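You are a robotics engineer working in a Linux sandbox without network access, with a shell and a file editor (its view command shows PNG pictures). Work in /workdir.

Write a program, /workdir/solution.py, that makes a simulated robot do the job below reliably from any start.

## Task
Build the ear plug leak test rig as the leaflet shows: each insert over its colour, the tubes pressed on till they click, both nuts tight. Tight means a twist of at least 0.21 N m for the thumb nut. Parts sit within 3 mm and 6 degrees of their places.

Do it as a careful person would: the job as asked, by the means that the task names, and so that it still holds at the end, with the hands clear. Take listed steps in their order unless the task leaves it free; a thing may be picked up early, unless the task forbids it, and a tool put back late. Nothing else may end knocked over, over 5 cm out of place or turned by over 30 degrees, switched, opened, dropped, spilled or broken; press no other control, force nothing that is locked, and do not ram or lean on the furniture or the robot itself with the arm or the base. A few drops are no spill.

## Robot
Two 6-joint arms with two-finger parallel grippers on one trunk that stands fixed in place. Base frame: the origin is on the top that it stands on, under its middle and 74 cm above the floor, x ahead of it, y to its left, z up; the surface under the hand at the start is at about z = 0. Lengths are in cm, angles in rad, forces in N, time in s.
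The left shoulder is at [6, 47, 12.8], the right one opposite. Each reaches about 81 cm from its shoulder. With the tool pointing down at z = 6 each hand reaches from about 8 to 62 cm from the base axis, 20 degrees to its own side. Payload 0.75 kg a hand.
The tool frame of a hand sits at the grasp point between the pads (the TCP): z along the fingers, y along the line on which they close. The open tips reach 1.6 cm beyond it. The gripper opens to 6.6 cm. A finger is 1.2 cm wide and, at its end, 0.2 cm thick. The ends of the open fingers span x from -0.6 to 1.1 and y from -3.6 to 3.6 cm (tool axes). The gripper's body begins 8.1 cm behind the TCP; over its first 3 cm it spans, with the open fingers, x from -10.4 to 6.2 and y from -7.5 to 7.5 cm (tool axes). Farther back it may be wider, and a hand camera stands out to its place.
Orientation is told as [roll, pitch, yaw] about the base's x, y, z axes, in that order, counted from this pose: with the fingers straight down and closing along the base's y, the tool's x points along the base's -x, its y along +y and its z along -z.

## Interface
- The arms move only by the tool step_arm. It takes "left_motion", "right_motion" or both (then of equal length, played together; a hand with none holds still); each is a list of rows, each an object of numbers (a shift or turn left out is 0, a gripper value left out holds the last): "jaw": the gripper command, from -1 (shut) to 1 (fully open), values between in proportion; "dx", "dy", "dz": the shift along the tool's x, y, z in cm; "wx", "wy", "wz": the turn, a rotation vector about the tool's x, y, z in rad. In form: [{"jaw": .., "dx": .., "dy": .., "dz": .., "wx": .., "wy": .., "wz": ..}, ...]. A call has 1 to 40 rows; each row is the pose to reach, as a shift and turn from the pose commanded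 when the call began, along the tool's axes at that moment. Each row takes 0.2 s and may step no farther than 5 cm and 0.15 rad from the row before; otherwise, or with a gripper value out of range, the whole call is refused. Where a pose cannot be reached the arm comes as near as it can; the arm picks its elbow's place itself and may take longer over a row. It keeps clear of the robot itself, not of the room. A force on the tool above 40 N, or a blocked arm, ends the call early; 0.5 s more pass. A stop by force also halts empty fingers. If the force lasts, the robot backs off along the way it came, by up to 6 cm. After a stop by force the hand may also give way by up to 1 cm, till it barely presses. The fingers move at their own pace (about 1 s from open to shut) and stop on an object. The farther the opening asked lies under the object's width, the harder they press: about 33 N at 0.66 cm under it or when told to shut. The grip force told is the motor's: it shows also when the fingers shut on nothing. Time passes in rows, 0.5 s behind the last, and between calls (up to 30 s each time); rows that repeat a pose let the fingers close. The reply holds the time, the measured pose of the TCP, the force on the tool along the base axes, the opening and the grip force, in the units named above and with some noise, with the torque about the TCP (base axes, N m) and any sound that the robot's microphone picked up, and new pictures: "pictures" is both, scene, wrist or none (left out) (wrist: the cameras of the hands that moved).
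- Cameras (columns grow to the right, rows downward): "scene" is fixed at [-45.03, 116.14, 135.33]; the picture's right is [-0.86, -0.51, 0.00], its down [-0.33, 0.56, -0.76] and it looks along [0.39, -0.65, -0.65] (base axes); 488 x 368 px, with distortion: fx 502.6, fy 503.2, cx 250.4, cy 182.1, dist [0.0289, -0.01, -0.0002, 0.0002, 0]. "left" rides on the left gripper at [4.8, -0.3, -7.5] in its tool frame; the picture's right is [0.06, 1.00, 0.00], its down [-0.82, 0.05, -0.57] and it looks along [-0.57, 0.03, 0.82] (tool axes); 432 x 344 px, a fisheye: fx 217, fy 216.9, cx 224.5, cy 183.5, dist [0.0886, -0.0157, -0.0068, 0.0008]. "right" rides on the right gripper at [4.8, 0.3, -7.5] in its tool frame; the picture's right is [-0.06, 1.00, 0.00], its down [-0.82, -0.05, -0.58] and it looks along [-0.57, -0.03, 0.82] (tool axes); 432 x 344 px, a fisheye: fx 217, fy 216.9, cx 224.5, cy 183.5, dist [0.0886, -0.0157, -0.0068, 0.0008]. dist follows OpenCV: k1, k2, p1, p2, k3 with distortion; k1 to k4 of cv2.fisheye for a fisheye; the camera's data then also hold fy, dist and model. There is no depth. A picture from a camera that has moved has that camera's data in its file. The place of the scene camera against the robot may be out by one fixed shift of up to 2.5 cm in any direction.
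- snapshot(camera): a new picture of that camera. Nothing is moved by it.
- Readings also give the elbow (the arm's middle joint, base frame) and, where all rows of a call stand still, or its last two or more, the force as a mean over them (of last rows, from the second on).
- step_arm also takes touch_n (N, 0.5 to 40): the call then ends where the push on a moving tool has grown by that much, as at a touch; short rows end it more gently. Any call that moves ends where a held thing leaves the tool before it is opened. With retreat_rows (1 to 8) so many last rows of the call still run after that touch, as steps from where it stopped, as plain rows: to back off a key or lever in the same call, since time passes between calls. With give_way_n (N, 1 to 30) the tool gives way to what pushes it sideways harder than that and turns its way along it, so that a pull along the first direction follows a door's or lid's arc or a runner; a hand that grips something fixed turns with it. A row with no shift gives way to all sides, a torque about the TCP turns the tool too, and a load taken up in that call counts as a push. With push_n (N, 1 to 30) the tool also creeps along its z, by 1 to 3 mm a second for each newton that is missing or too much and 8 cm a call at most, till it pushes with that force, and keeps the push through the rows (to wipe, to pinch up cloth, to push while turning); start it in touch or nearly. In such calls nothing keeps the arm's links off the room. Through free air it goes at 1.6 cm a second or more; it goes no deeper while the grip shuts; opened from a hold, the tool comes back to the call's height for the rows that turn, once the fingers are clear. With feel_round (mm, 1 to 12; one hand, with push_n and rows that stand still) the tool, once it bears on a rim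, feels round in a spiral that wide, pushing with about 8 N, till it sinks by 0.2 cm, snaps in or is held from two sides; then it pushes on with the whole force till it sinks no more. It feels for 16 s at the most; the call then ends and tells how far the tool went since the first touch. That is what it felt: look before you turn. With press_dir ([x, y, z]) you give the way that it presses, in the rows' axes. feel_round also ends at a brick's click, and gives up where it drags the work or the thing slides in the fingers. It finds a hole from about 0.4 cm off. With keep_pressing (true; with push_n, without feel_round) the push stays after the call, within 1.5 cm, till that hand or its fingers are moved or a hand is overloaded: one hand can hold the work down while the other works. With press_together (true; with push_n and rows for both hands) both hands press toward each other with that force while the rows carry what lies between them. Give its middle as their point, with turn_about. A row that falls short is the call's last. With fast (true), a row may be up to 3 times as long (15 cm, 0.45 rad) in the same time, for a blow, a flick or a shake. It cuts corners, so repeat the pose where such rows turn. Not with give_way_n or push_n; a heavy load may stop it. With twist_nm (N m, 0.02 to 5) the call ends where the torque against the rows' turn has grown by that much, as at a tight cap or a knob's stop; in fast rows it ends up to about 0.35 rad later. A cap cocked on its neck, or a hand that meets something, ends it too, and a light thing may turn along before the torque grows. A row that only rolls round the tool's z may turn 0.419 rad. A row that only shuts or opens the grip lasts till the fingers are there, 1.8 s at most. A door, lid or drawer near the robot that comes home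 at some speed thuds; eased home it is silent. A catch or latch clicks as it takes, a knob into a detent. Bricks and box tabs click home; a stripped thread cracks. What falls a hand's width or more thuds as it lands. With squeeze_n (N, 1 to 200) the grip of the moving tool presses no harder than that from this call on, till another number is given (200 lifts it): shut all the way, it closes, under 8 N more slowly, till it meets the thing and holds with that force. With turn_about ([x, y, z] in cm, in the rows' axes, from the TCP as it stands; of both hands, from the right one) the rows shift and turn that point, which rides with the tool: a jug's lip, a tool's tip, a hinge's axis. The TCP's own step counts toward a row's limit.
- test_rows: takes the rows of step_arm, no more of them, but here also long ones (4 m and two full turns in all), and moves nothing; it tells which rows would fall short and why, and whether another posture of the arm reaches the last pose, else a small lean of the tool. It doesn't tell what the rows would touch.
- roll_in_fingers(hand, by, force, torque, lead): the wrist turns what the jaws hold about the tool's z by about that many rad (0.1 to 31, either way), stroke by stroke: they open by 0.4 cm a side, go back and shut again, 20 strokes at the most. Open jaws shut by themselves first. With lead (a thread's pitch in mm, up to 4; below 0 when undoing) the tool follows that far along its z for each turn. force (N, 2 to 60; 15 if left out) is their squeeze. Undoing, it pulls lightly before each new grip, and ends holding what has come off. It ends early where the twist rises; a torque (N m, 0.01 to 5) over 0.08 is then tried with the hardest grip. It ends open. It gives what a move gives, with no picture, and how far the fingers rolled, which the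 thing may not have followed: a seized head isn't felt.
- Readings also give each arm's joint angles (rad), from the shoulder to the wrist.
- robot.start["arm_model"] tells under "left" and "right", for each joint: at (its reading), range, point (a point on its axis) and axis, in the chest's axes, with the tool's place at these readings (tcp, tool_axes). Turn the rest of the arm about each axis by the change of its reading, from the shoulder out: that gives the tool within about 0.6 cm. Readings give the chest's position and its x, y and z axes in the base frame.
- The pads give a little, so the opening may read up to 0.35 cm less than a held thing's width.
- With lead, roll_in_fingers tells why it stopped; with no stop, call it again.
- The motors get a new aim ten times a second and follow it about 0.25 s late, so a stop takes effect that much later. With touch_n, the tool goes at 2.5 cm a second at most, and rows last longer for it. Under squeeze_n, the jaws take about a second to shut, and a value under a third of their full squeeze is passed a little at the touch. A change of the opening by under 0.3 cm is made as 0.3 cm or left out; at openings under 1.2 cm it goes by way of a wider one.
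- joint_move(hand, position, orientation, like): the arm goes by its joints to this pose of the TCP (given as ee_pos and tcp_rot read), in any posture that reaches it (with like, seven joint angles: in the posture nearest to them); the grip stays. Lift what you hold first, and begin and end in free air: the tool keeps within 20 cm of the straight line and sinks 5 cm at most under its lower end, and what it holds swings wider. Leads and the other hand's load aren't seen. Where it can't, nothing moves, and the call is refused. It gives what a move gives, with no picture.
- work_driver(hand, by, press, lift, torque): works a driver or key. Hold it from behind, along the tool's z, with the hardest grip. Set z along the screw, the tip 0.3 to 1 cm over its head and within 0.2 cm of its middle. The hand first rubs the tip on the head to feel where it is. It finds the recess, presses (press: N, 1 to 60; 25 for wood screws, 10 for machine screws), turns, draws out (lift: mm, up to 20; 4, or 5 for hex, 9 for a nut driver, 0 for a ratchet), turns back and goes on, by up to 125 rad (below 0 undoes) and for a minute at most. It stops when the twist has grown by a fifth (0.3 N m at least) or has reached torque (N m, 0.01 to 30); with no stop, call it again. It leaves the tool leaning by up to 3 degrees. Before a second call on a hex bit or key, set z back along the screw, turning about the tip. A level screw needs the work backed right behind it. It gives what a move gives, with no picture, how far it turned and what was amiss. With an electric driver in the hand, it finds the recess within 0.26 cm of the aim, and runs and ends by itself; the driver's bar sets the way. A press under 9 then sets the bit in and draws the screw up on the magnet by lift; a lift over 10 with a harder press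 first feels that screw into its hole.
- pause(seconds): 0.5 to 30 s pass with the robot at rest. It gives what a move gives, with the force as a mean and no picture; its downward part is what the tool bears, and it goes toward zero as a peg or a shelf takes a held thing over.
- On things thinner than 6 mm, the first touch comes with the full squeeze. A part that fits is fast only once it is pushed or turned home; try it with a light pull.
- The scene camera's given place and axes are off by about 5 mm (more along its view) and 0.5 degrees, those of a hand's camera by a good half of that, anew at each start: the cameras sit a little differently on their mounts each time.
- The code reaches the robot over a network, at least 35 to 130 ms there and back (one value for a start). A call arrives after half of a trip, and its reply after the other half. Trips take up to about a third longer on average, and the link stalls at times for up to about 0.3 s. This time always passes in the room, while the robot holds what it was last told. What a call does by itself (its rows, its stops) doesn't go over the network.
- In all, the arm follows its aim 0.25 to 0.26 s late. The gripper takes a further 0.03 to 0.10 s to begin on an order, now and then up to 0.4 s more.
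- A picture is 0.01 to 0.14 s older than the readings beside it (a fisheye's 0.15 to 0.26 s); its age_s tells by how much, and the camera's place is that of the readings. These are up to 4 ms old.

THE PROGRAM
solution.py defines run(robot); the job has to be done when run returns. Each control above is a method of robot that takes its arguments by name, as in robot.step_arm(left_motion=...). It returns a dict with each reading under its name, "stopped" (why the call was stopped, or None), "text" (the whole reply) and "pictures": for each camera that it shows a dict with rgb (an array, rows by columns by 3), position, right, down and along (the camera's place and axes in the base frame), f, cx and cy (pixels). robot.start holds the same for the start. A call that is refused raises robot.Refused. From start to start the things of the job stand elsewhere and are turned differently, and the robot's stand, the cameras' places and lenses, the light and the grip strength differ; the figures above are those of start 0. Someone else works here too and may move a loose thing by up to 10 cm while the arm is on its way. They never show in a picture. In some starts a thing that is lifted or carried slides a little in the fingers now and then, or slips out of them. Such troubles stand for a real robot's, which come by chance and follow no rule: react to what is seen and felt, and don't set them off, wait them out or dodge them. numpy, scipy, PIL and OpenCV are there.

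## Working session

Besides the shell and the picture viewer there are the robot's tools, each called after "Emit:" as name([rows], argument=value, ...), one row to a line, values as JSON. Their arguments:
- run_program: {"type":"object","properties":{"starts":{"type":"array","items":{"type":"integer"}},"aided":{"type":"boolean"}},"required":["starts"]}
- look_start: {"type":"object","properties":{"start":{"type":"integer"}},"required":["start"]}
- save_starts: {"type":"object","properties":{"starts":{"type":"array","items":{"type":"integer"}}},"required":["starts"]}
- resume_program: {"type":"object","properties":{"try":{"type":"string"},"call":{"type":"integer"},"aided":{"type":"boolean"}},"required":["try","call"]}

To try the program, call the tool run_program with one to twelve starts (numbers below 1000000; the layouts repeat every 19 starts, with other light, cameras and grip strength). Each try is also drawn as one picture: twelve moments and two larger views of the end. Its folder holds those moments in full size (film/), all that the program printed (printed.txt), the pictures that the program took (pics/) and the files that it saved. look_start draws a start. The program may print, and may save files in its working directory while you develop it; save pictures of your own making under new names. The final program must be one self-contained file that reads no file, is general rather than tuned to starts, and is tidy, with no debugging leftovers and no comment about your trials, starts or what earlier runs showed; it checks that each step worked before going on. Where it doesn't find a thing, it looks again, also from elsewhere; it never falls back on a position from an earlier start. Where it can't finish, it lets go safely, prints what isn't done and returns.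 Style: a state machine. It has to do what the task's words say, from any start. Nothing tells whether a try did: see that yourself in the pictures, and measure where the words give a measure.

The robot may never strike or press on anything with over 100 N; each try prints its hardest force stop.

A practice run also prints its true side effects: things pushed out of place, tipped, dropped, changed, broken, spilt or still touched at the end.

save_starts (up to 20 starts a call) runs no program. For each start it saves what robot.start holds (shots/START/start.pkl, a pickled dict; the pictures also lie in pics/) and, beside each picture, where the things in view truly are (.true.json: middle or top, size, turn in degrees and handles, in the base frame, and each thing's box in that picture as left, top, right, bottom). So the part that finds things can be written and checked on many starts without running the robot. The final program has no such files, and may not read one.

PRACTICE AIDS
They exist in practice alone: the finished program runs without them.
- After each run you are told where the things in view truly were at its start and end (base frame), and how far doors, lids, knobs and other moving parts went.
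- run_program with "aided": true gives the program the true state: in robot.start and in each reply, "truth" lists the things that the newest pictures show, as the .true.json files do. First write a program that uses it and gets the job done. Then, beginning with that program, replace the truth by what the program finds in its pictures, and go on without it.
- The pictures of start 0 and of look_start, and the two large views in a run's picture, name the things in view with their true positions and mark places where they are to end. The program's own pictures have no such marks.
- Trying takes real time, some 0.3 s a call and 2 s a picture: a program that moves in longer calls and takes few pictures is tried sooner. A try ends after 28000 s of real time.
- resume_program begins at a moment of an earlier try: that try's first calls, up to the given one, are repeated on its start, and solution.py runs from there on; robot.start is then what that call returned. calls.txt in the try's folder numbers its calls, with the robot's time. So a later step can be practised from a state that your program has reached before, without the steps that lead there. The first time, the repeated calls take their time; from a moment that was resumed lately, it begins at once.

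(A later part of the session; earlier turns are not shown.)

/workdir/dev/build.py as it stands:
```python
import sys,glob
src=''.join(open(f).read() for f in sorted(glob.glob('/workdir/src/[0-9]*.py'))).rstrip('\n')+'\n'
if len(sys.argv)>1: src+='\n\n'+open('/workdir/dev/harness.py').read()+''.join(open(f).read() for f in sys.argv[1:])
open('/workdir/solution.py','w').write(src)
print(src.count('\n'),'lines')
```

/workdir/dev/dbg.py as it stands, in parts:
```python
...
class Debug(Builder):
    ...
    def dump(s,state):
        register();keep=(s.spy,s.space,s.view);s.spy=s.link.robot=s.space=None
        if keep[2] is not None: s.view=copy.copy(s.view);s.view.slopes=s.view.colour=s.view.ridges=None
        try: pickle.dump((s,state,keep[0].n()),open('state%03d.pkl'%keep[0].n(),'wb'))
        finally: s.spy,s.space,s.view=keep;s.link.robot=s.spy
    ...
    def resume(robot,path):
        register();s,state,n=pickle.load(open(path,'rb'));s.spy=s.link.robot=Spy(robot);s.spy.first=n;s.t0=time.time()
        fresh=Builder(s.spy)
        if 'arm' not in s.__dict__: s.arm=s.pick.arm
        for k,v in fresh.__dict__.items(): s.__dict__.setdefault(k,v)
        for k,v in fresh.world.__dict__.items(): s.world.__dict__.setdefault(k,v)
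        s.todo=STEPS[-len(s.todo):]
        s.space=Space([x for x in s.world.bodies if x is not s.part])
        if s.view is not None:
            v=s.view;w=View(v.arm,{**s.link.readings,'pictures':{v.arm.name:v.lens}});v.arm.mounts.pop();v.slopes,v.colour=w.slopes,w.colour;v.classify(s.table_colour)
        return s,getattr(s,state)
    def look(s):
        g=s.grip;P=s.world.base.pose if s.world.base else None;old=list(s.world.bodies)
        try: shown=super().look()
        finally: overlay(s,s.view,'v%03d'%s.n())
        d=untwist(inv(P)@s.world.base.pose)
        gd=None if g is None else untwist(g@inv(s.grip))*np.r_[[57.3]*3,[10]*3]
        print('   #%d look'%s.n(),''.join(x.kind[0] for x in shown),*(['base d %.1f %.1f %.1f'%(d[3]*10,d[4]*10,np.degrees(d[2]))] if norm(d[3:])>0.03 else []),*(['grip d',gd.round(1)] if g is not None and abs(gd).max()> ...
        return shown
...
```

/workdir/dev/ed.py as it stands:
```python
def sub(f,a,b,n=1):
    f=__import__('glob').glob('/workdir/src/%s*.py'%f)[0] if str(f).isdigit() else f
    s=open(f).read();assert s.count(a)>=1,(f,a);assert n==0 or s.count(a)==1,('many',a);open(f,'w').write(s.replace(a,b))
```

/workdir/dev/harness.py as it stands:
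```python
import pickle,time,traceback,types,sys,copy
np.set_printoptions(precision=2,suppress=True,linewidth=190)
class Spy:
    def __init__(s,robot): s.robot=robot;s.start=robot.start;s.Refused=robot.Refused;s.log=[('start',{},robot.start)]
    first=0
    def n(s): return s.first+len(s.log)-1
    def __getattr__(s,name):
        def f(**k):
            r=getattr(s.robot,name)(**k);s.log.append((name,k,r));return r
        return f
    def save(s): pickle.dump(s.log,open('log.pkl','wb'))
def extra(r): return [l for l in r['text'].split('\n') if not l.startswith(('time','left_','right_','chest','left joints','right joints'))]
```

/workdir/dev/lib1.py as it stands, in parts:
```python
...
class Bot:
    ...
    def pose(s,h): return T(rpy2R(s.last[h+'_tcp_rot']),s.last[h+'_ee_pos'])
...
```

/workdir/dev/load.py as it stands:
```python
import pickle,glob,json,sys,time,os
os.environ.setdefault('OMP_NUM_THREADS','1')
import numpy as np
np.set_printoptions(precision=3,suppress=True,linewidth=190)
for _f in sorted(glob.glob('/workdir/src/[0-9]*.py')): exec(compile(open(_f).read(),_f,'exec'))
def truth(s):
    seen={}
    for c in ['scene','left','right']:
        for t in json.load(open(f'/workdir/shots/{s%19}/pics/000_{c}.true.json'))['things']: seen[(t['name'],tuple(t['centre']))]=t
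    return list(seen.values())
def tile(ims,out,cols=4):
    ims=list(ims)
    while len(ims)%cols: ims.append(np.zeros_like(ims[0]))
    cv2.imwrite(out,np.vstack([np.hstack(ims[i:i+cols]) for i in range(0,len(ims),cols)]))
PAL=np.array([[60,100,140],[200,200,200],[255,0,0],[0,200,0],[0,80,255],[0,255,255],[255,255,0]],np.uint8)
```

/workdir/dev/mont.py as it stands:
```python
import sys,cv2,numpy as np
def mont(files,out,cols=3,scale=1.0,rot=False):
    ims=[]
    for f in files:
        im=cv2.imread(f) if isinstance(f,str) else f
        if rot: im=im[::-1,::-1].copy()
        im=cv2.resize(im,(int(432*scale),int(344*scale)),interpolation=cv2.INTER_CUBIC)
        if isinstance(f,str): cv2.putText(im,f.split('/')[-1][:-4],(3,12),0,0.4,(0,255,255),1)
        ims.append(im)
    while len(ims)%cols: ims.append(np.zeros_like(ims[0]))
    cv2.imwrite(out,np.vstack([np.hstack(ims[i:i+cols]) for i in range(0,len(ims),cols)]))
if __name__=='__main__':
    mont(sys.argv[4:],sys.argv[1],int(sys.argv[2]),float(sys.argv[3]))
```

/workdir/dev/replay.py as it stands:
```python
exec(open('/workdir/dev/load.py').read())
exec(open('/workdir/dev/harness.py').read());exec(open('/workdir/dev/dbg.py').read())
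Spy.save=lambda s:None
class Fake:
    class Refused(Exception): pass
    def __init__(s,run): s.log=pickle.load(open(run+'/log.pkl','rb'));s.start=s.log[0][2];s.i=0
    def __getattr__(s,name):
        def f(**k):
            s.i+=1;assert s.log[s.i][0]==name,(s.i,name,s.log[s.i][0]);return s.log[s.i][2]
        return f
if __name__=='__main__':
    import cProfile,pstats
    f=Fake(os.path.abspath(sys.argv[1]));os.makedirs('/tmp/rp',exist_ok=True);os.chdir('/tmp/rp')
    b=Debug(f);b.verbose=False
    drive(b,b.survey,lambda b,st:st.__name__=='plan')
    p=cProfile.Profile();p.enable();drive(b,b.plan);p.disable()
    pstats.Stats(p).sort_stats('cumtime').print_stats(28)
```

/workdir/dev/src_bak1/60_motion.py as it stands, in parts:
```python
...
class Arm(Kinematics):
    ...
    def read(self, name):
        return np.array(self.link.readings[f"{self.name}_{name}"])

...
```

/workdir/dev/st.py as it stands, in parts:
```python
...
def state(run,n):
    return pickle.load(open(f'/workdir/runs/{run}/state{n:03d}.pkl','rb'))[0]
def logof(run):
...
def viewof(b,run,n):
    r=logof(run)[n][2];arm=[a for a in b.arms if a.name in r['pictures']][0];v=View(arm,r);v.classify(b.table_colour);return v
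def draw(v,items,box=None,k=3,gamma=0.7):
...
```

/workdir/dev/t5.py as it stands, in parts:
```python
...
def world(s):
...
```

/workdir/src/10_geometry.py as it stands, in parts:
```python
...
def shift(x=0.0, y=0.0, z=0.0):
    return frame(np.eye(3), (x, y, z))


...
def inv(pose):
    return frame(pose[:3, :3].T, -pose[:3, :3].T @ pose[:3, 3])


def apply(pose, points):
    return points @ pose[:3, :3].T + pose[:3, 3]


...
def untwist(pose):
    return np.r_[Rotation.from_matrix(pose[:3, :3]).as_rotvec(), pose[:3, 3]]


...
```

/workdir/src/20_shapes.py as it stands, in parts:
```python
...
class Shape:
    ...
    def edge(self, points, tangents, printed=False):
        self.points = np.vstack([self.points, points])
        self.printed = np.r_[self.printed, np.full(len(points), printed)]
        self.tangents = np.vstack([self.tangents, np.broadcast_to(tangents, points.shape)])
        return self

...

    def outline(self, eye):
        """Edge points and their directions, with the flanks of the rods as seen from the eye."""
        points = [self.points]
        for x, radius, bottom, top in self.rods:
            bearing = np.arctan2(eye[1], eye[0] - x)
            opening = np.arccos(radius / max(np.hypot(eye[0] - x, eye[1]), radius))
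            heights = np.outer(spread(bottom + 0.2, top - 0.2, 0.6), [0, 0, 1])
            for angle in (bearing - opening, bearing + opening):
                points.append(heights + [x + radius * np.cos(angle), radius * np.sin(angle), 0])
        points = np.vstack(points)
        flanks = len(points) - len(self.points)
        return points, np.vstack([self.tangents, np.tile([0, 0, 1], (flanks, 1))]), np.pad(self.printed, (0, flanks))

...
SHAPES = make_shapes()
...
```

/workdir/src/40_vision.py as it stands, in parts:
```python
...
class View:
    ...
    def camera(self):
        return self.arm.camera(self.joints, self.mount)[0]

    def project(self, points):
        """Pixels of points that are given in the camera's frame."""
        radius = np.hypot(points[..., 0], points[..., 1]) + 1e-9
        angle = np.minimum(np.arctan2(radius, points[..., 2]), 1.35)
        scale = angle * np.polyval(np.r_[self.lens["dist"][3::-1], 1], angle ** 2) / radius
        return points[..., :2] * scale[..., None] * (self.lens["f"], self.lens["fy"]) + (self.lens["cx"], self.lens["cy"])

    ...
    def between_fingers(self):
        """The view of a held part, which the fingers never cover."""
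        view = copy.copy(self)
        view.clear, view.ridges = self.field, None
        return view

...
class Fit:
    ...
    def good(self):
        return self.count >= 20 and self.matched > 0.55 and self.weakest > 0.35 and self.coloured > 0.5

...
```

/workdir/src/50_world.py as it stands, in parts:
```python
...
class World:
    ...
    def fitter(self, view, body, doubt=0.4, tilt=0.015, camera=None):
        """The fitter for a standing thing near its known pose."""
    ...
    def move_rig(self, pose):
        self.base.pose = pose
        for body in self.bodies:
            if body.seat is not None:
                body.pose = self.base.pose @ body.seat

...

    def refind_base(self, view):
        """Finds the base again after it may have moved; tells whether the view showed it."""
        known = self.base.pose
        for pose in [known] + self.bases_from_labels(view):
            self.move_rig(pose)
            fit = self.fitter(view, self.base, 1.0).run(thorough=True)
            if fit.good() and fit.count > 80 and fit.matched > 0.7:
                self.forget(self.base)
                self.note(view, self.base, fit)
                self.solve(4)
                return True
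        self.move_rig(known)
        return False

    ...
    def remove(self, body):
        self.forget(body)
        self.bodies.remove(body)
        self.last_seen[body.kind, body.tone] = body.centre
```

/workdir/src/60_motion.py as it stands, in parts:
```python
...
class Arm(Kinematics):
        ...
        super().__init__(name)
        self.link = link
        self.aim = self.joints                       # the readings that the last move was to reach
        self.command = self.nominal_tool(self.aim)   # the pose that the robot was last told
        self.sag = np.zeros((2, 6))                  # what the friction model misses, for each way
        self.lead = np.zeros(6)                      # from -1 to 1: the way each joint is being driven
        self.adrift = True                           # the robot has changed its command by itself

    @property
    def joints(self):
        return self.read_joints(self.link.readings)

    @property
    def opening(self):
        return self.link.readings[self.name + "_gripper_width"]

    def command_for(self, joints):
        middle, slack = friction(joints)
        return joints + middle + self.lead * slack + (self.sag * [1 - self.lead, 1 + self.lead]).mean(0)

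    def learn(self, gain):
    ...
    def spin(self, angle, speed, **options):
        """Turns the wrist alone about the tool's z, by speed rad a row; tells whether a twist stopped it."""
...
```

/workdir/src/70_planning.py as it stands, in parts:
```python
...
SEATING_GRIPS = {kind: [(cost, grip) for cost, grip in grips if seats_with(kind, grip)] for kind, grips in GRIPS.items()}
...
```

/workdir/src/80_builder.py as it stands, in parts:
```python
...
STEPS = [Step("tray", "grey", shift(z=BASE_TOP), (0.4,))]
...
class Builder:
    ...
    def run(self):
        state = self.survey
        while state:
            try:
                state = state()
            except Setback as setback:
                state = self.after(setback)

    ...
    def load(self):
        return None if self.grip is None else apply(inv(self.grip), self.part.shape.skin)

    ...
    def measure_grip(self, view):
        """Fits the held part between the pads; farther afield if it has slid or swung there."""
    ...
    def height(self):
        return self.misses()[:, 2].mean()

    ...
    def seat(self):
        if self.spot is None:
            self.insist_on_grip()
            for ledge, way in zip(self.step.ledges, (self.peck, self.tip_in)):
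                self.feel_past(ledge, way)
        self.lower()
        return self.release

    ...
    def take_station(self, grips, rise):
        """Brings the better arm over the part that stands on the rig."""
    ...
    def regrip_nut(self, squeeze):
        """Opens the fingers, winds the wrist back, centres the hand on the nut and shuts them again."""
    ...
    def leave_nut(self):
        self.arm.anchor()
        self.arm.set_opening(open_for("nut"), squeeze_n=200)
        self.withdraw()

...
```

```bash
cd /workdir && ls runs/040_start19/*.pkl | tr '\n' ' ' | sed 's#runs/040_start19/##g'; cat > dev/t7.py <<'EOF'
exec(open('/workdir/dev/st.py').read())
R='040_start19'
for sn,ns,x in ((448,(446,448,456),-9.8),(566,(564,566,574,581,587,603,627),9.8),(676,(674,676,682,689,727,733,738,742),9.8)):
    b=state(R,sn);W=b.world;bar=[p for p in W.bodies if p.kind=='bar'][0]
    print('bar seat',untwist(bar.seat),'errors',b.arm.errors[6:12])
    for n in ns:
        v=viewof(b,R,n);C=v.camera();top=apply(W.base.pose,np.array([x,0,19.]))
        if n<738: b.measure_grip(v);nut=apply(C@v.loads[0][1],np.zeros(3))
        else: nut=top*0
        out=[]
        for body,pt in ((W.base,(x,0,19.)),(bar,None)):
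            f=W.fitter(v,body,0.4,0.015).run()
            p=apply(C@f.pose,np.array(pt) if pt else apply(inv(bar.pose),top)*(0,0,1)+(np.sign(apply(inv(bar.pose),top)[0])*9.8,0,0))
            out+=[body.kind,f.count,'%.2f'%f.matched,f.good(),((p-top)*10).round(1)]
        print(n,'nut-top',((nut-top)*10).round(1),*out)
EOF
python dev/t7.py; python dev/mont.py dev/m.png 2 1.5 runs/040_start19/v566.jpg runs/040_start19/v574.jpg runs/040_start19/v733.jpg runs/040_start19/v742.jpg
```

```text
log.pkl state433.pkl state436.pkl state444.pkl state448.pkl state457.pkl state460.pkl state528.pkl state531.pkl state539.pkl state541.pkl state547.pkl state550.pkl state554.pkl state562.pkl state566.pkl state648.pkl state650.pkl state652.pkl state658.pkl state661.pkl state664.pkl state672.pkl state676.pkl state735.pkl state738.pkl state795.pkl bar seat [ 0.   -0.    3.14  0.    0.   15.8 ] errors [-0.01  0.    0.    0.16  0.1  -0.26]
446 nut-top [-49.7  -0.4  24.8] base 118 0.74 True [ 1.3 -1.   2.4] bar 125 0.79 True [ 0.3 -0.7 -0.6]
448 nut-top [ 0.3 -0.1 25.7] base 98 0.90 True [-2.6  0.9  2.4] bar 63 0.94 True [ 0.5 -0.7 -0.6]
456 nut-top [ 0.7 -0.8 -3.5] base 85 0.85 True [-2.5 -0.2  2.2] bar 72 0.96 True [ 0.  -0.5  0.2]
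bar seat [ 0.   -0.    3.14  0.    0.   15.8 ] errors [-0.    0.    0.   -0.42  0.23 -0.15]
564 nut-top [ 2.9  2.9 28.8] base 126 0.81 True [ 0.5  1.5 -1. ] bar 31 0.61 True [0.5 0.8 1.5]
566 nut-top [-0.1 -1.  23.2] base 110 0.83 True [-0.9  1.8  1. ] bar 49 0.65 True [-7.3 -8.8 -3.4]
574 nut-top [ 0.4  0.1 -0.7] base 110 0.83 True [ 1.   0.4 -1.5] bar 18 0.72 False [ 0.1  1.3 -0.2]
581 nut-top [ 0.8  0.1 -0.7] base 106 0.75 True [ 0.1  0.9 -0.5] bar 16 0.56 False [-0.3  1.2  1.3]
587 nut-top [ 1.4 -0.1 -0.7] base 108 0.83 True [ 1.9 -0.9 -3.1] bar 17 0.71 False [0.1 1.4 0.5]
603 nut-top [-0.4 -0.2 -0.9] base 104 0.82 True [ 1.  -0.5 -1.3] bar 18 0.56 False [-0.3  1.1  1.7]
627 nut-top [ 0.4  1.7 -0.8] base 100 0.85 True [-0.8  1.  -1.1] bar 18 0.56 False [ 1.5  0.1 -1.2]
bar seat [ 0.   -0.    3.14  0.    0.   15.8 ] errors [-0.01  0.    0.   -0.46  0.17 -0.14]
674 nut-top [ 3.  2. 21.] base 123 0.79 True [0.5 1.1 0.5] bar 30 0.73 True [0.2 0.6 1.7]
676 nut-top [-0.9  0.3 26.3] base 112 0.81 True [-0.7  1.2  2. ] bar 28 0.61 True [ 0.4 -0.2 -1.3]
682 nut-top [ 0.2 -0.3 -0.5] base 108 0.82 True [ 0.2  0.1 -1.7] bar 20 0.65 False [-0.1  0.6  0.6]
689 nut-top [-0.  -0.3 -0.5] base 108 0.82 True [ 0.1  0.  -0.3] bar 20 0.60 False [-0.3  0.4  1.1]
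727 nut-top [ 1.4  0.5 -0.3] base 110 0.82 True [-0.8  1.1 -0. ] bar 22 0.68 False [-0.2  1.   0.3]
733 nut-top [ 1.1  1.8 -2.7] base 107 0.83 True [-0.5  0.5 -0.3] bar 22 0.77 False [ 0.5  0.7 -0.3]
738 nut-top [-341.2  108.8 -190. ] base 110 0.83 True [ 0.2 -0.3 -0.9] bar 46 0.76 True [ 0.1 -0.1  1.3]
742 nut-top [-341.2  108.8 -190. ] base 82 0.82 True [-0.6  0.7  2.3] bar 158 0.88 True [0.9 1.5 0.9]
```

View /workdir/dev/m.png

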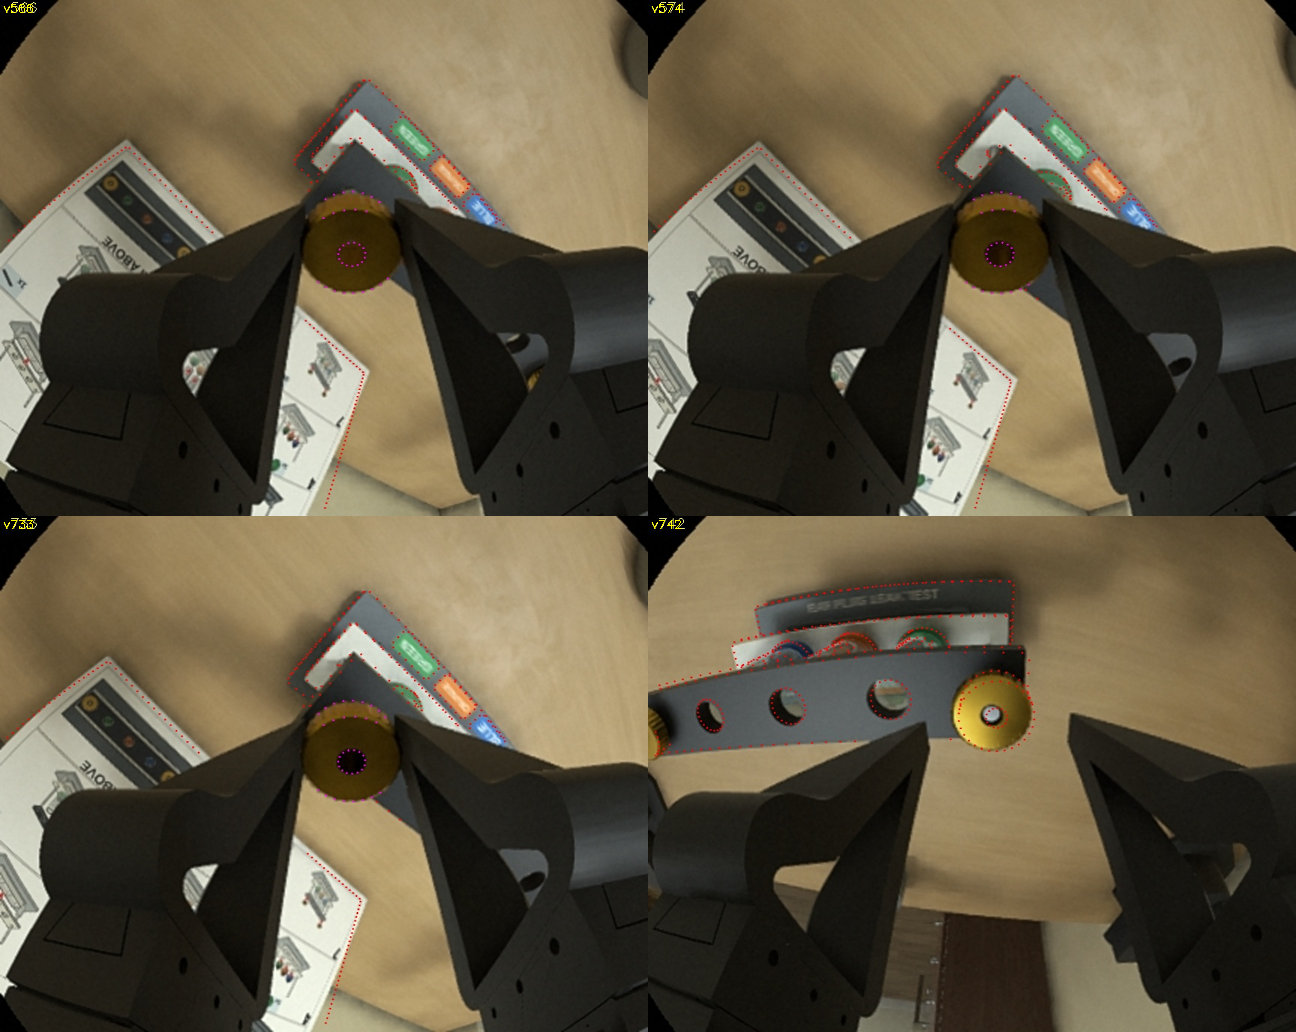

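```bash
cd /workdir && cat > dev/e5.py <<'EOF'
def run(robot):
    b,st=Debug.resume(robot,'/workdir/runs/040_start19/state795.pkl')
    try:
      for x,lim in ((9.8,0.15),(-9.8,0.35),(9.8,0.35)):
        b.part=min([p for p in b.world.bodies if p.kind=='nut'],key=lambda p:abs(p.seat[0,3]-x))
        b.take_station(SEATING_GRIPS['nut'],1.5);a=b.arm
        b.regrip_nut(200);j0=a.spun;print('nut',x,a.name,'#%d'%b.n());b.dump('tighten');T=0
        for k in range(60):
            a.spin(0.25 if T<0.09 else 0.06,0.06)
            T=a.read('torque')[2];lag=abs(a.aim[5]-a.joints[5])
            print('%.2f:%.2f/%.2f'%(a.spun-j0,T,lag*10.4),end=' ')
            if T>lim or a.spun>2.5: break
        print('F',a.read('force'))
        b.leave_nut();b.look()
    except Exception: print(traceback.format_exc()[-900:])
    b.spy.save()
EOF
python dev/build.py dev/dbg.py dev/e5.py
```

```text
1836 lines
```

Emit:
resume_program(try="040_start19", call=795)

```text
start 19: the program ran to its end; ended at 1895 s after 93 calls; force stops 0; side effects: none; picture: runs/041_start19/film.png
truly, at the start (base frame, cm): leak rig base middle [32.3, -1.0, 9.5], turned -80.0 degrees; drip tray middle [17.8, 3.5, 1.3], turned -78.0 degrees; deck plate middle [35.0, 16.0, 0.5], turned 0.0 degrees; canal insert middle [6.1, -7.5, 2.2], turned -169.0 degrees; canal insert middle [27.0, -17.4, 2.2], turned -14.0 degrees; canal insert middle [36.4, 26.8, 2.2], turned -58.0 degrees; clamp bar middle [41.6, -35.2, 0.6], turned 74.0 degrees; water tube middle [45.5, 7.4, 1.5], turned 37.0 degrees; water tube middle [45.1, -2.0, 1.5], turned -97.0 degrees; water tube middle [17.5, -37.2, 1.5], turned 165.0 degrees; thumb nut middle [29.2, 24.5, 0.8], turned 117.0 degrees; thumb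 nut middle [12.8, 17.3, 0.8], turned -146.0 degrees; teal swim shirt middle [33.3, 62.0, 3.0], its own corners (two of the hem, then the upper outer ends) [[25.6, 64.1, 0.2], [32.2, 59.1, 0.5], [32.1, 53.4, 0.1], [27.8, 70.9, 0.1]], the middle of its top edge [43.2, 59.5, 0.9], 18% lying open
truly, at the end (base frame, cm): leak rig base middle [32.7, -1.1, 9.5], turned -79.0 degrees; drip tray middle [32.6, -1.3, 2.9], turned -79.0 degrees; deck plate middle [32.6, -1.1, 6.1], turned 101.0 degrees; canal insert middle [31.6, 3.9, 7.8], turned 163.0 degrees; canal insert middle [32.6, -1.1, 7.8], turned -1.0 degrees; canal insert middle [33.6, -6.2, 7.8], turned -97.0 degrees; clamp bar middle [32.7, -1.2, 16.4], turned 101.0 degrees; water tube middle [32.6, -1.1, 11.8], turned -64.0 degrees; water tube middle [33.6, -6.2, 11.8], turned -168.0 degrees; water tube middle [31.6, 3.9, 11.8], turned -138.0 degrees; thumb nut middle [34.5, -10.8, 17.7], turned 31.0 degrees; thumb nut middle [30.8, 8.5, 17.7], turned 119.0 degrees; leak rig leaflet middle [60.4, -4.0, 13.3], turned -90.0 degrees; teal swim shirt middle [33.3, 62.0, 3.0], its own corners (two of the hem, then the upper outer ends) [[25.6, 64.1, 0.2], [32.2, 59.1, 0.5], [32.1, 53.4, 0.1], [27.8, 70.9, 0.1]], the middle of its top edge [43.2, 59.5, 0.9], 18% lying open
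   #799 look b base d 2.0 6.0 0.1
nut 9.8 right #802
0.25:0.07/0.04 0.49:0.06/0.08 0.74:0.05/0.08 0.99:0.08/0.08 1.24:0.09/0.11 1.30:0.08/0.13 1.55:0.07/0.12 1.80:0.06/0.12 2.05:0.07/0.11 2.29:0.13/0.16 2.36:0.17/0.13 F [-1.3 -0.7 -1.3]
   #816 look bl base d 0.9 -4.7 -1.1
   #821 look bl base d -0.1 -0.5 0.1
nut -9.8 left #828
0.25:0.05/0.03 0.49:0.06/0.08 0.75:0.07/0.06 1.00:0.08/0.06 1.24:0.09/0.08 1.30:0.07/0.09 1.55:0.12/0.09 1.62:0.12/0.06 1.68:0.13/0.04 1.73:0.12/0.07 1.79:0.11/0.08 1.85:0.14/0.10 1.91:0.07/0.09 2.16:0.12/0.14 2.22:0.17/0.10 2.28:0.14/0.10 2.34:0.13/0.16 2.40:0.14/0.11 2.46:0.12/0.15 2.52:0.17/0.12 2.58:0.18/0.15 2.63:0.17/0.17 2.70:0.20/0.16 2.76:0.19/0.12 2.82:0.22/0.10 2.88:0.19/0.12 2.94:0.23/0.12 3.00:0.21/0.16 3.06:0.21/0.11 3.12:0.25/0.14 3.18:0.19/0.13 3.24:0.23/0.15 3.30:0.22/0.14 3.35:0.24/0.18 3.42:0.25/0.16 3.48:0.30/0.17 3.54:0.26/0.16 3.59:0.29/0.20 3.65:0.32/0.21 3.71:0.30/0.27 3.77:0.35/0.26 3.83:0.38/0.25 F [1.2 0.9 0.1]
   #873 look bl
   #878 look b base d 0.8 6.3 -0.0
nut 9.8 right #882
0.23:0.25/0.20 0.29:0.29/0.23 0.33:0.38/0.35 F [-0.8 -0.8 -0.7]
   #888 look b base d -0.2 0.4 -0.3
```

```bash
cd /workdir && python dev/mont.py dev/m.png 2 1.5 runs/041_start19/v799.jpg runs/041_start19/v878.jpg
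```

```text
(no output)
```

View /workdir/dev/m.png

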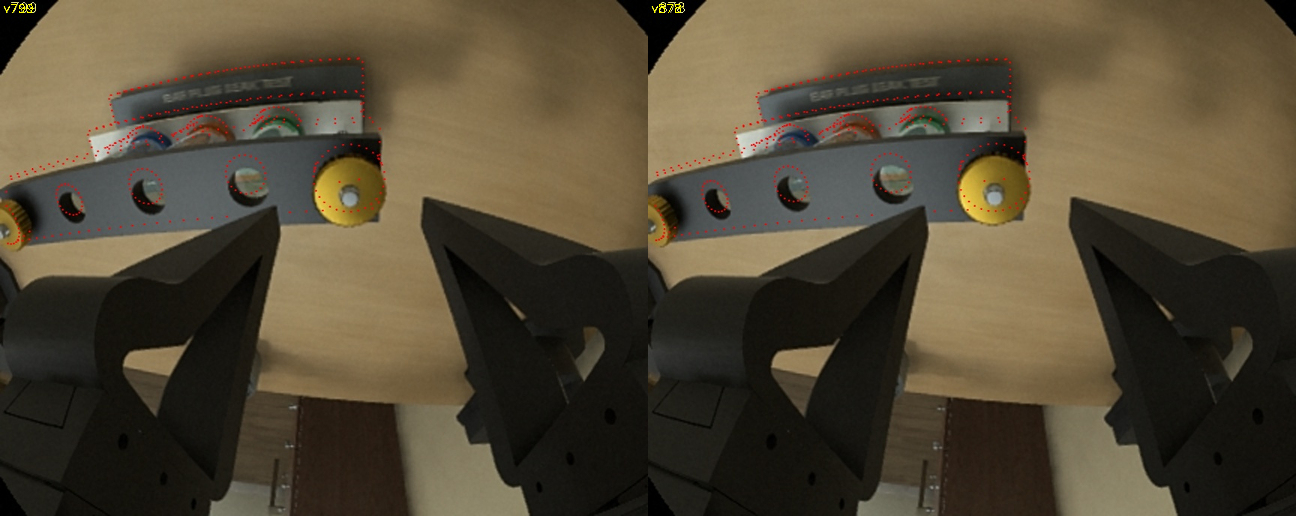

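```bash
cd /workdir && python - <<'EOF'
exec(open('/workdir/dev/ed.py').read())
sub(20,'''    def outline(self, eye):''','''    def topped_with(self, plate, z):
        """A copy with a plate lying on it at this height."""
        both, lift = copy.deepcopy(self), (0, 0, z)
        both.boxes += [(low + lift, high + lift) for low, high in plate.boxes]
        both.skin = np.vstack([self.skin, plate.skin + lift])
        return both.edge(plate.points + lift, plate.tangents)

    def outline(self, eye):''')
sub(50,'''    @property
    def shape(self):
        return SHAPES[self.kind]

''','''    def __post_init__(self):
        self.shape = SHAPES[self.kind]

''')
sub(50,'''    def refind_base(self''','''    def join(self, plate):
        """A plate on the posts has no play, so its edges count as the base's from now on."""
        self.bodies.remove(plate)
        self.base.shape = self.base.shape.topped_with(plate.shape, plate.seat[2, 3])

    def refind_base(self''')
EOF
cat >> dev/harness.py <<'EOF'
def upgrade(b):
    W=b.world
    for x in W.bodies+W.retired+[b.part]:
        if x is not None and 'shape' not in x.__dict__: x.shape=SHAPES[x.kind]
    for x in list(W.bodies):
        if x.kind in('deck','bar') and x.seat is not None and not(x is b.part and getattr(b,'placed',False)): W.join(x)
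    return b
EOF
python - <<'EOF'
exec(open('/workdir/dev/ed.py').read())
sub('/workdir/dev/dbg.py',"        s.todo=STEPS[-len(s.todo):]\n","        s.todo=STEPS[-len(s.todo):];upgrade(s)\n")
sub('/workdir/dev/st.py',"    return pickle.load(open(f'/workdir/runs/{run}/state{n:03d}.pkl','rb'))[0]","    return upgrade(pickle.load(open(f'/workdir/runs/{run}/state{n:03d}.pkl','rb'))[0])")
EOF
cat dev/replay.py | head -20; cat > dev/t7.py <<'EOF'
exec(open('/workdir/dev/st.py').read())
for R,sn,ns,x in (('040_start19',448,(446,448,456),-9.8),('040_start19',566,(564,566,574,581,587,603,627),9.8),('040_start19',676,(674,676,682,689,727,733,738,742),9.8),('041_start19',802,(799,816,821,878,888),9.8)):
    b=state(R,sn) if sn!=802 else state('040_start19',795);W=b.world
    for n in ns:
        v=viewof(b,R,n);C=v.camera();top=apply(W.base.pose,np.array([x,0,19.]))
        if n<738: b.measure_grip(v);nut=apply(C@v.loads[0][1],np.zeros(3))
        else: nut=top
        f=W.fitter(v,W.base,0.4,0.015).run();p=apply(C@f.pose,np.array([x,0,19.]))
        print(n,'nut-top',((nut-top)*10).round(1),f.count,'%.2f'%f.matched,f.good(),((p-top)*10).round(1))
print('nut heights')
b=state('040_start19',528);W=b.world
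for R,sn,ns,zs,x in(('040_start19',528,(464,472,482,489,497,503,513,519),17.75-0.0995*np.arange(8),-9.8),('040_start19',795,(742,753,761,767,773,779,785,791),17.75-0.0995*np.arange(8),9.8)):
    b=state(R,sn);W=b.world;nut=min([p for p in W.bodies if p.kind=='nut' and p.seat is not None],key=lambda p:abs(p.seat[0,3]-x))
    for n,z in zip(ns,zs):
        v=viewof(b,R,n);nut.seat=shift(x=x,z=z);W.move_rig(W.base.pose)
        f=W.fitter(v,W.base,0.4,0.015).run();g=W.fitter(v,nut,0.3).run()
        print(n,'%.2f'%z,f.count,'%.2f'%f.matched,g.count,'%.2f'%g.matched,g.good(),'nut in rig',(inv(f.pose)@g.pose)[:3,3].round(2),'world z %.2f'%(v.camera()@g.pose)[2,3])
EOF
python dev/t7.py
```

```text
exec(open('/workdir/dev/load.py').read())
exec(open('/workdir/dev/harness.py').read());exec(open('/workdir/dev/dbg.py').read())
Spy.save=lambda s:None
class Fake:
    class Refused(Exception): pass
    def __init__(s,run): s.log=pickle.load(open(run+'/log.pkl','rb'));s.start=s.log[0][2];s.i=0
    def __getattr__(s,name):
        def f(**k):
            s.i+=1;assert s.log[s.i][0]==name,(s.i,name,s.log[s.i][0]);return s.log[s.i][2]
        return f
if __name__=='__main__':
    import cProfile,pstats
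    f=Fake(os.path.abspath(sys.argv[1]));os.makedirs('/tmp/rp',exist_ok=True);os.chdir('/tmp/rp')
    b=Debug(f);b.verbose=False
    drive(b,b.survey,lambda b,st:st.__name__=='plan')
    p=cProfile.Profile();p.enable();drive(b,b.plan);p.disable()
    pstats.Stats(p).sort_stats('cumtime').print_stats(28)
446 nut-top [-49.7  -0.4  24.8] 321 0.77 True [-0.1 -0.4  0.8]
448 nut-top [ 0.3 -0.1 25.7] 203 0.87 True [-1.4 -0.9  1.3]
456 nut-top [ 0.7 -0.8 -3.5] 203 0.83 True [-0.5 -0.5  1. ]
564 nut-top [ 2.9  2.9 28.8] 234 0.82 True [0.3 1.4 0.7]
566 nut-top [-0.1 -1.  23.2] 199 0.86 True [0.3 1.6 2. ]
574 nut-top [ 0.4  0.1 -0.7] 190 0.85 True [-0.5  1.   1.7]
581 nut-top [ 0.8  0.1 -0.7] 187 0.83 True [-0.5  1.1  2.1]
587 nut-top [ 1.4 -0.1 -0.7] 186 0.83 True [-0.   1.3  1.3]
603 nut-top [-0.4 -0.2 -0.9] 179 0.84 True [-0.3  1.   1.8]
627 nut-top [ 0.4  1.7 -0.8] 173 0.84 True [0.4 1.4 0.6]
674 nut-top [ 3.  2. 21.] 227 0.83 True [0.5 1.  1.9]
676 nut-top [-0.9  0.3 26.3] 204 0.81 True [-0.2  1.   2.2]
682 nut-top [ 0.2 -0.3 -0.5] 187 0.86 True [-0.2  0.4  1.4]
689 nut-top [-0.  -0.3 -0.5] 190 0.85 True [-0.4  0.3  2.2]
727 nut-top [ 1.4  0.5 -0.3] 196 0.85 True [-0.3  0.8  1.6]
733 nut-top [ 1.1  1.8 -2.7] 189 0.85 True [0.  0.3 2. ]
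738 nut-top [0. 0. 0.] 223 0.78 True [-0.   0.1  1.7]
742 nut-top [0. 0. 0.] 313 0.86 True [1.1 1.5 1. ]Traceback (most recent call last):
  File "/workdir/dev/t7.py", line 5, in <module>
    v=viewof(b,R,n);C=v.camera();top=apply(W.base.pose,np.array([x,0,19.]))
  File "<string>", line 12, in viewof
KeyError: 799
```

```bash
cd /workdir && python - <<'EOF'
s=open('dev/t7.py').read()
s=s[:s.index('for R,sn,ns,x')]+s[s.index("print('nut heights')"):]+'''        if n in(472,761,791,513): 
            u=v.project(g.pose[:3,3]).astype(int);box=(u[0]-45,u[1]-45,u[0]+45,u[1]+45)
            IM.append(draw(v,[(nut.shape,f.pose@nut.seat)],box,k=6))
tile(IM,'dev/m.png',2)
'''
open('dev/t7.py','w').write(s.replace("print('nut heights')","IM=[]"))
EOF
python dev/t7.py
```

```text
464 17.75 88 0.83 64 0.84 True nut in rig [-9.92 -0.   17.83] world z 17.77
472 17.65 84 0.75 64 0.75 True nut in rig [-9.95  0.06 17.59] world z 17.57
482 17.55 71 0.77 55 0.75 True nut in rig [-9.97  0.05 17.52] world z 17.48
489 17.45 83 0.76 52 0.77 True nut in rig [-9.96  0.05 17.4 ] world z 17.36
497 17.35 73 0.73 53 0.72 True nut in rig [-9.92  0.05 17.34] world z 17.29
503 17.25 84 0.80 62 0.71 True nut in rig [-9.61 -0.05 17.65] world z 17.63
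513 17.15 73 0.78 52 0.65 True nut in rig [-9.97  0.09 17.09] world z 17.04
519 17.05 83 0.75 41 0.80 True nut in rig [-9.89  0.05 17.08] world z 17.07
742 17.75 288 0.92 64 0.72 True nut in rig [ 9.81  0.12 17.91] world z 18.04
753 17.65 272 0.93 64 0.69 True nut in rig [ 9.82  0.03 17.68] world z 17.73
761 17.55 272 0.88 64 0.64 True nut in rig [ 9.82 -0.04 17.5 ] world z 17.58
767 17.45 265 0.88 64 0.66 True nut in rig [ 9.81  0.17 17.62] world z 17.72
773 17.35 266 0.90 64 0.70 True nut in rig [ 9.82  0.19 17.56] world z 17.63
779 17.25 273 0.89 49 0.76 True nut in rig [ 9.81 -0.07 17.16] world z 17.25
785 17.15 272 0.90 51 0.76 True nut in rig [ 9.8  -0.05 17.06] world z 17.13
791 17.05 264 0.89 53 0.64 True nut in rig [ 9.81 -0.04 16.98] world z 17.05
```

View /workdir/dev/m.png

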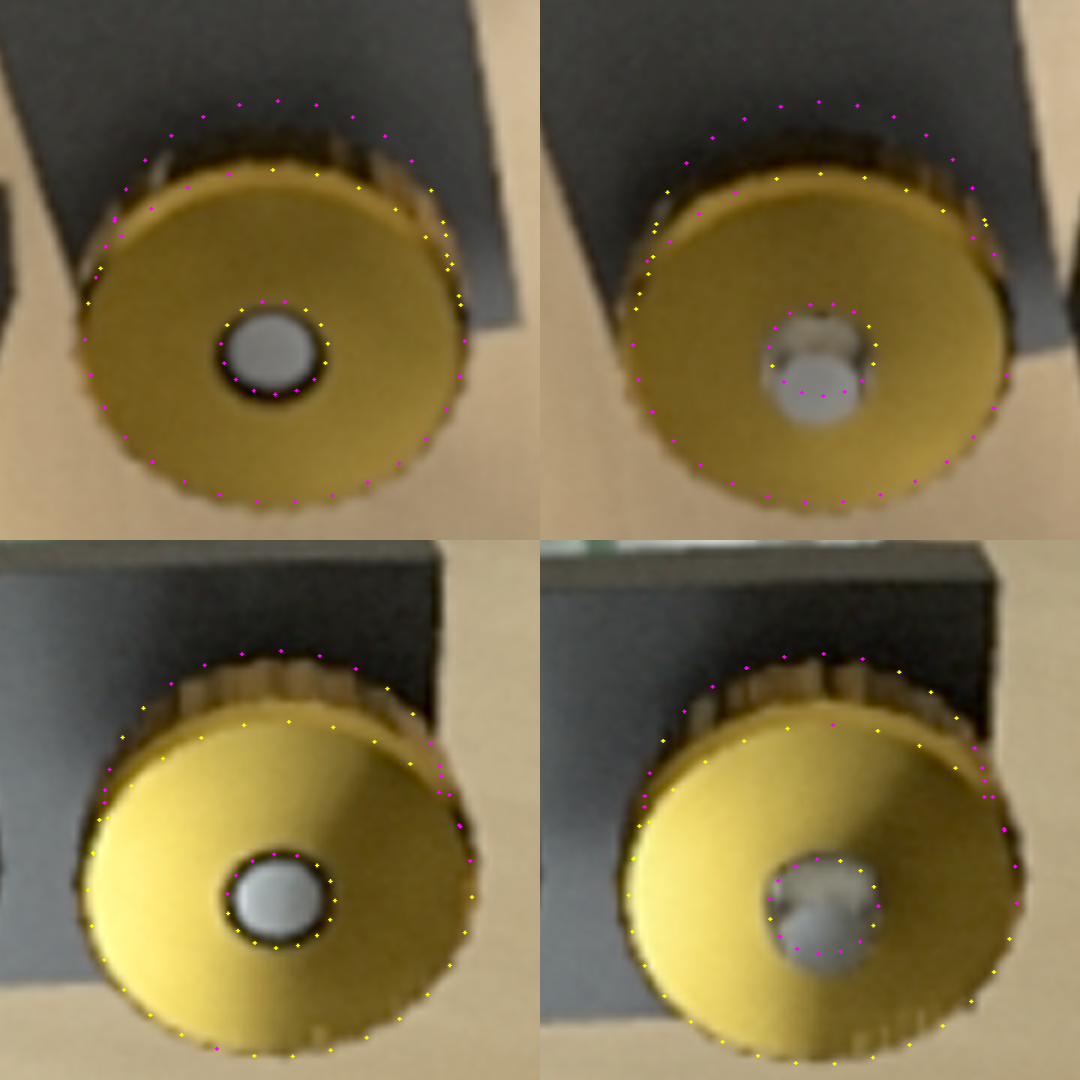

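```bash
cd /workdir && cat > dev/t8.py <<'EOF'
exec(open('/workdir/dev/st.py').read())
b=state('040_start19',795);W=b.world;nut=[p for p in W.bodies if p.kind=='nut' and p.seat[0,3]>0][0]
rs=np.arange(0.25,1.7,0.01);zs=np.arange(-0.3,1.8,0.025);IM=[]
acc={k:np.zeros((len(zs),len(rs))) for k in('near','side','far')}
for n,z in zip((742,753,761,767,773,779,785,791),17.75-0.0995*np.arange(8)):
    v=viewof(b,'040_start19',n);nut.seat=shift(x=9.8,z=z);W.move_rig(W.base.pose)
    P=W.fitter(v,W.base,0.4,0.015).run().pose@nut.seat;eye=inv(P)[:3,3];a0=np.arctan2(eye[1],eye[0])
    G=np.sqrt((v.slopes[0]**2+v.slopes[1]**2).sum(2))
    for k,A in(('near',np.linspace(-.6,.6,20)),('side',np.r_[np.linspace(1.2,1.8,10),-np.linspace(1.2,1.8,10)]),('far',np.pi+np.linspace(-.6,.6,20))):
        pts=np.stack(np.broadcast_arrays(rs[None,:,None]*np.cos(a0+A),rs[None,:,None]*np.sin(a0+A),zs[:,None,None]),-1)
        u=v.project(apply(P,pts));acc[k]+=map_coordinates(G,[u[...,1],u[...,0]],order=1).mean(2)/8
    print(eye.round(1))
for k in acc:
    for zi in (1.5,1.3,0.2):
        row=acc[k][np.argmin(abs(zs-zi))];pk=[(round(rs[i],2),round(row[i],1)) for i in range(1,len(rs)-1) if row[i]>row[i-1] and row[i]>=row[i+1] and row[i]>4]
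        print(k,zi,[(float(a),float(c)) for a,c in pk])
for r in(1.4,1.45,1.5):
    col=acc['near'][:,np.argmin(abs(rs-r))];print('near r',r,[(float(round(zs[i],2)),float(round(col[i],1))) for i in range(1,len(zs)-1) if col[i]>col[i-1] and col[i]>=col[i+1]])
EOF
python dev/t8.py; python - <<'EOF'
exec(open('/workdir/dev/st.py').read())
IM=[]
for sn,n in((448,444),(448,448),(566,562),(566,566),(566,574),(448,436)):
    b=state('040_start19',sn);v=viewof(b,'040_start19',n)
    if n!=436: b.measure_grip(v);P=v.loads[0][1]
    else: P=inv(v.camera())@shift(12.91,17.21)
    u=v.project(apply(P,np.array([0,0,.75]))).astype(int);IM.append(draw(v.between_fingers(),[(SHAPES['nut'],P)],(u[0]-45,u[1]-45,u[0]+45,u[1]+45),k=5))
tile(IM,'dev/m.png',3)
EOF
```

```text
[-0.2  4.7 12.7]
[-0.3  4.6 10.3]
[-0.2  4.8  9.9]
[-0.3  4.8  9.7]
[-0.2  4.9  9.8]
[-0.3  4.8 10. ]
[-0.2  4.6  9.9]
[-0.3  4.7  9.8]
near 1.5 [(0.33, 27.6), (0.46, 32.1), (1.42, 20.3), (1.57, 28.0)]
near 1.3 [(0.37, 31.4), (1.35, 18.6), (1.5, 28.6)]
near 0.2 [(1.11, 24.7), (1.4, 17.8)]
side 1.5 [(0.29, 38.4), (0.44, 38.9), (0.7, 4.1), (1.43, 63.5)]
side 1.3 [(0.29, 35.1), (0.43, 36.0), (0.72, 4.2), (1.46, 63.1)]
side 0.2 [(1.55, 38.6)]
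far 1.5 [(0.42, 24.8), (1.16, 8.7), (1.4, 32.1)]
far 1.3 [(0.32, 27.3), (0.52, 24.1), (1.54, 31.5)]
far 0.2 [(0.41, 21.1), (0.73, 26.3), (0.93, 27.4)]
near r 1.4 [(0.2, 17.8), (1.0, 28.5), (1.45, 19.8)]
near r 1.45 [(0.35, 17.7), (1.15, 28.7), (1.6, 21.0)]
near r 1.5 [(0.5, 17.5), (1.3, 28.6), (1.75, 22.0)]
```

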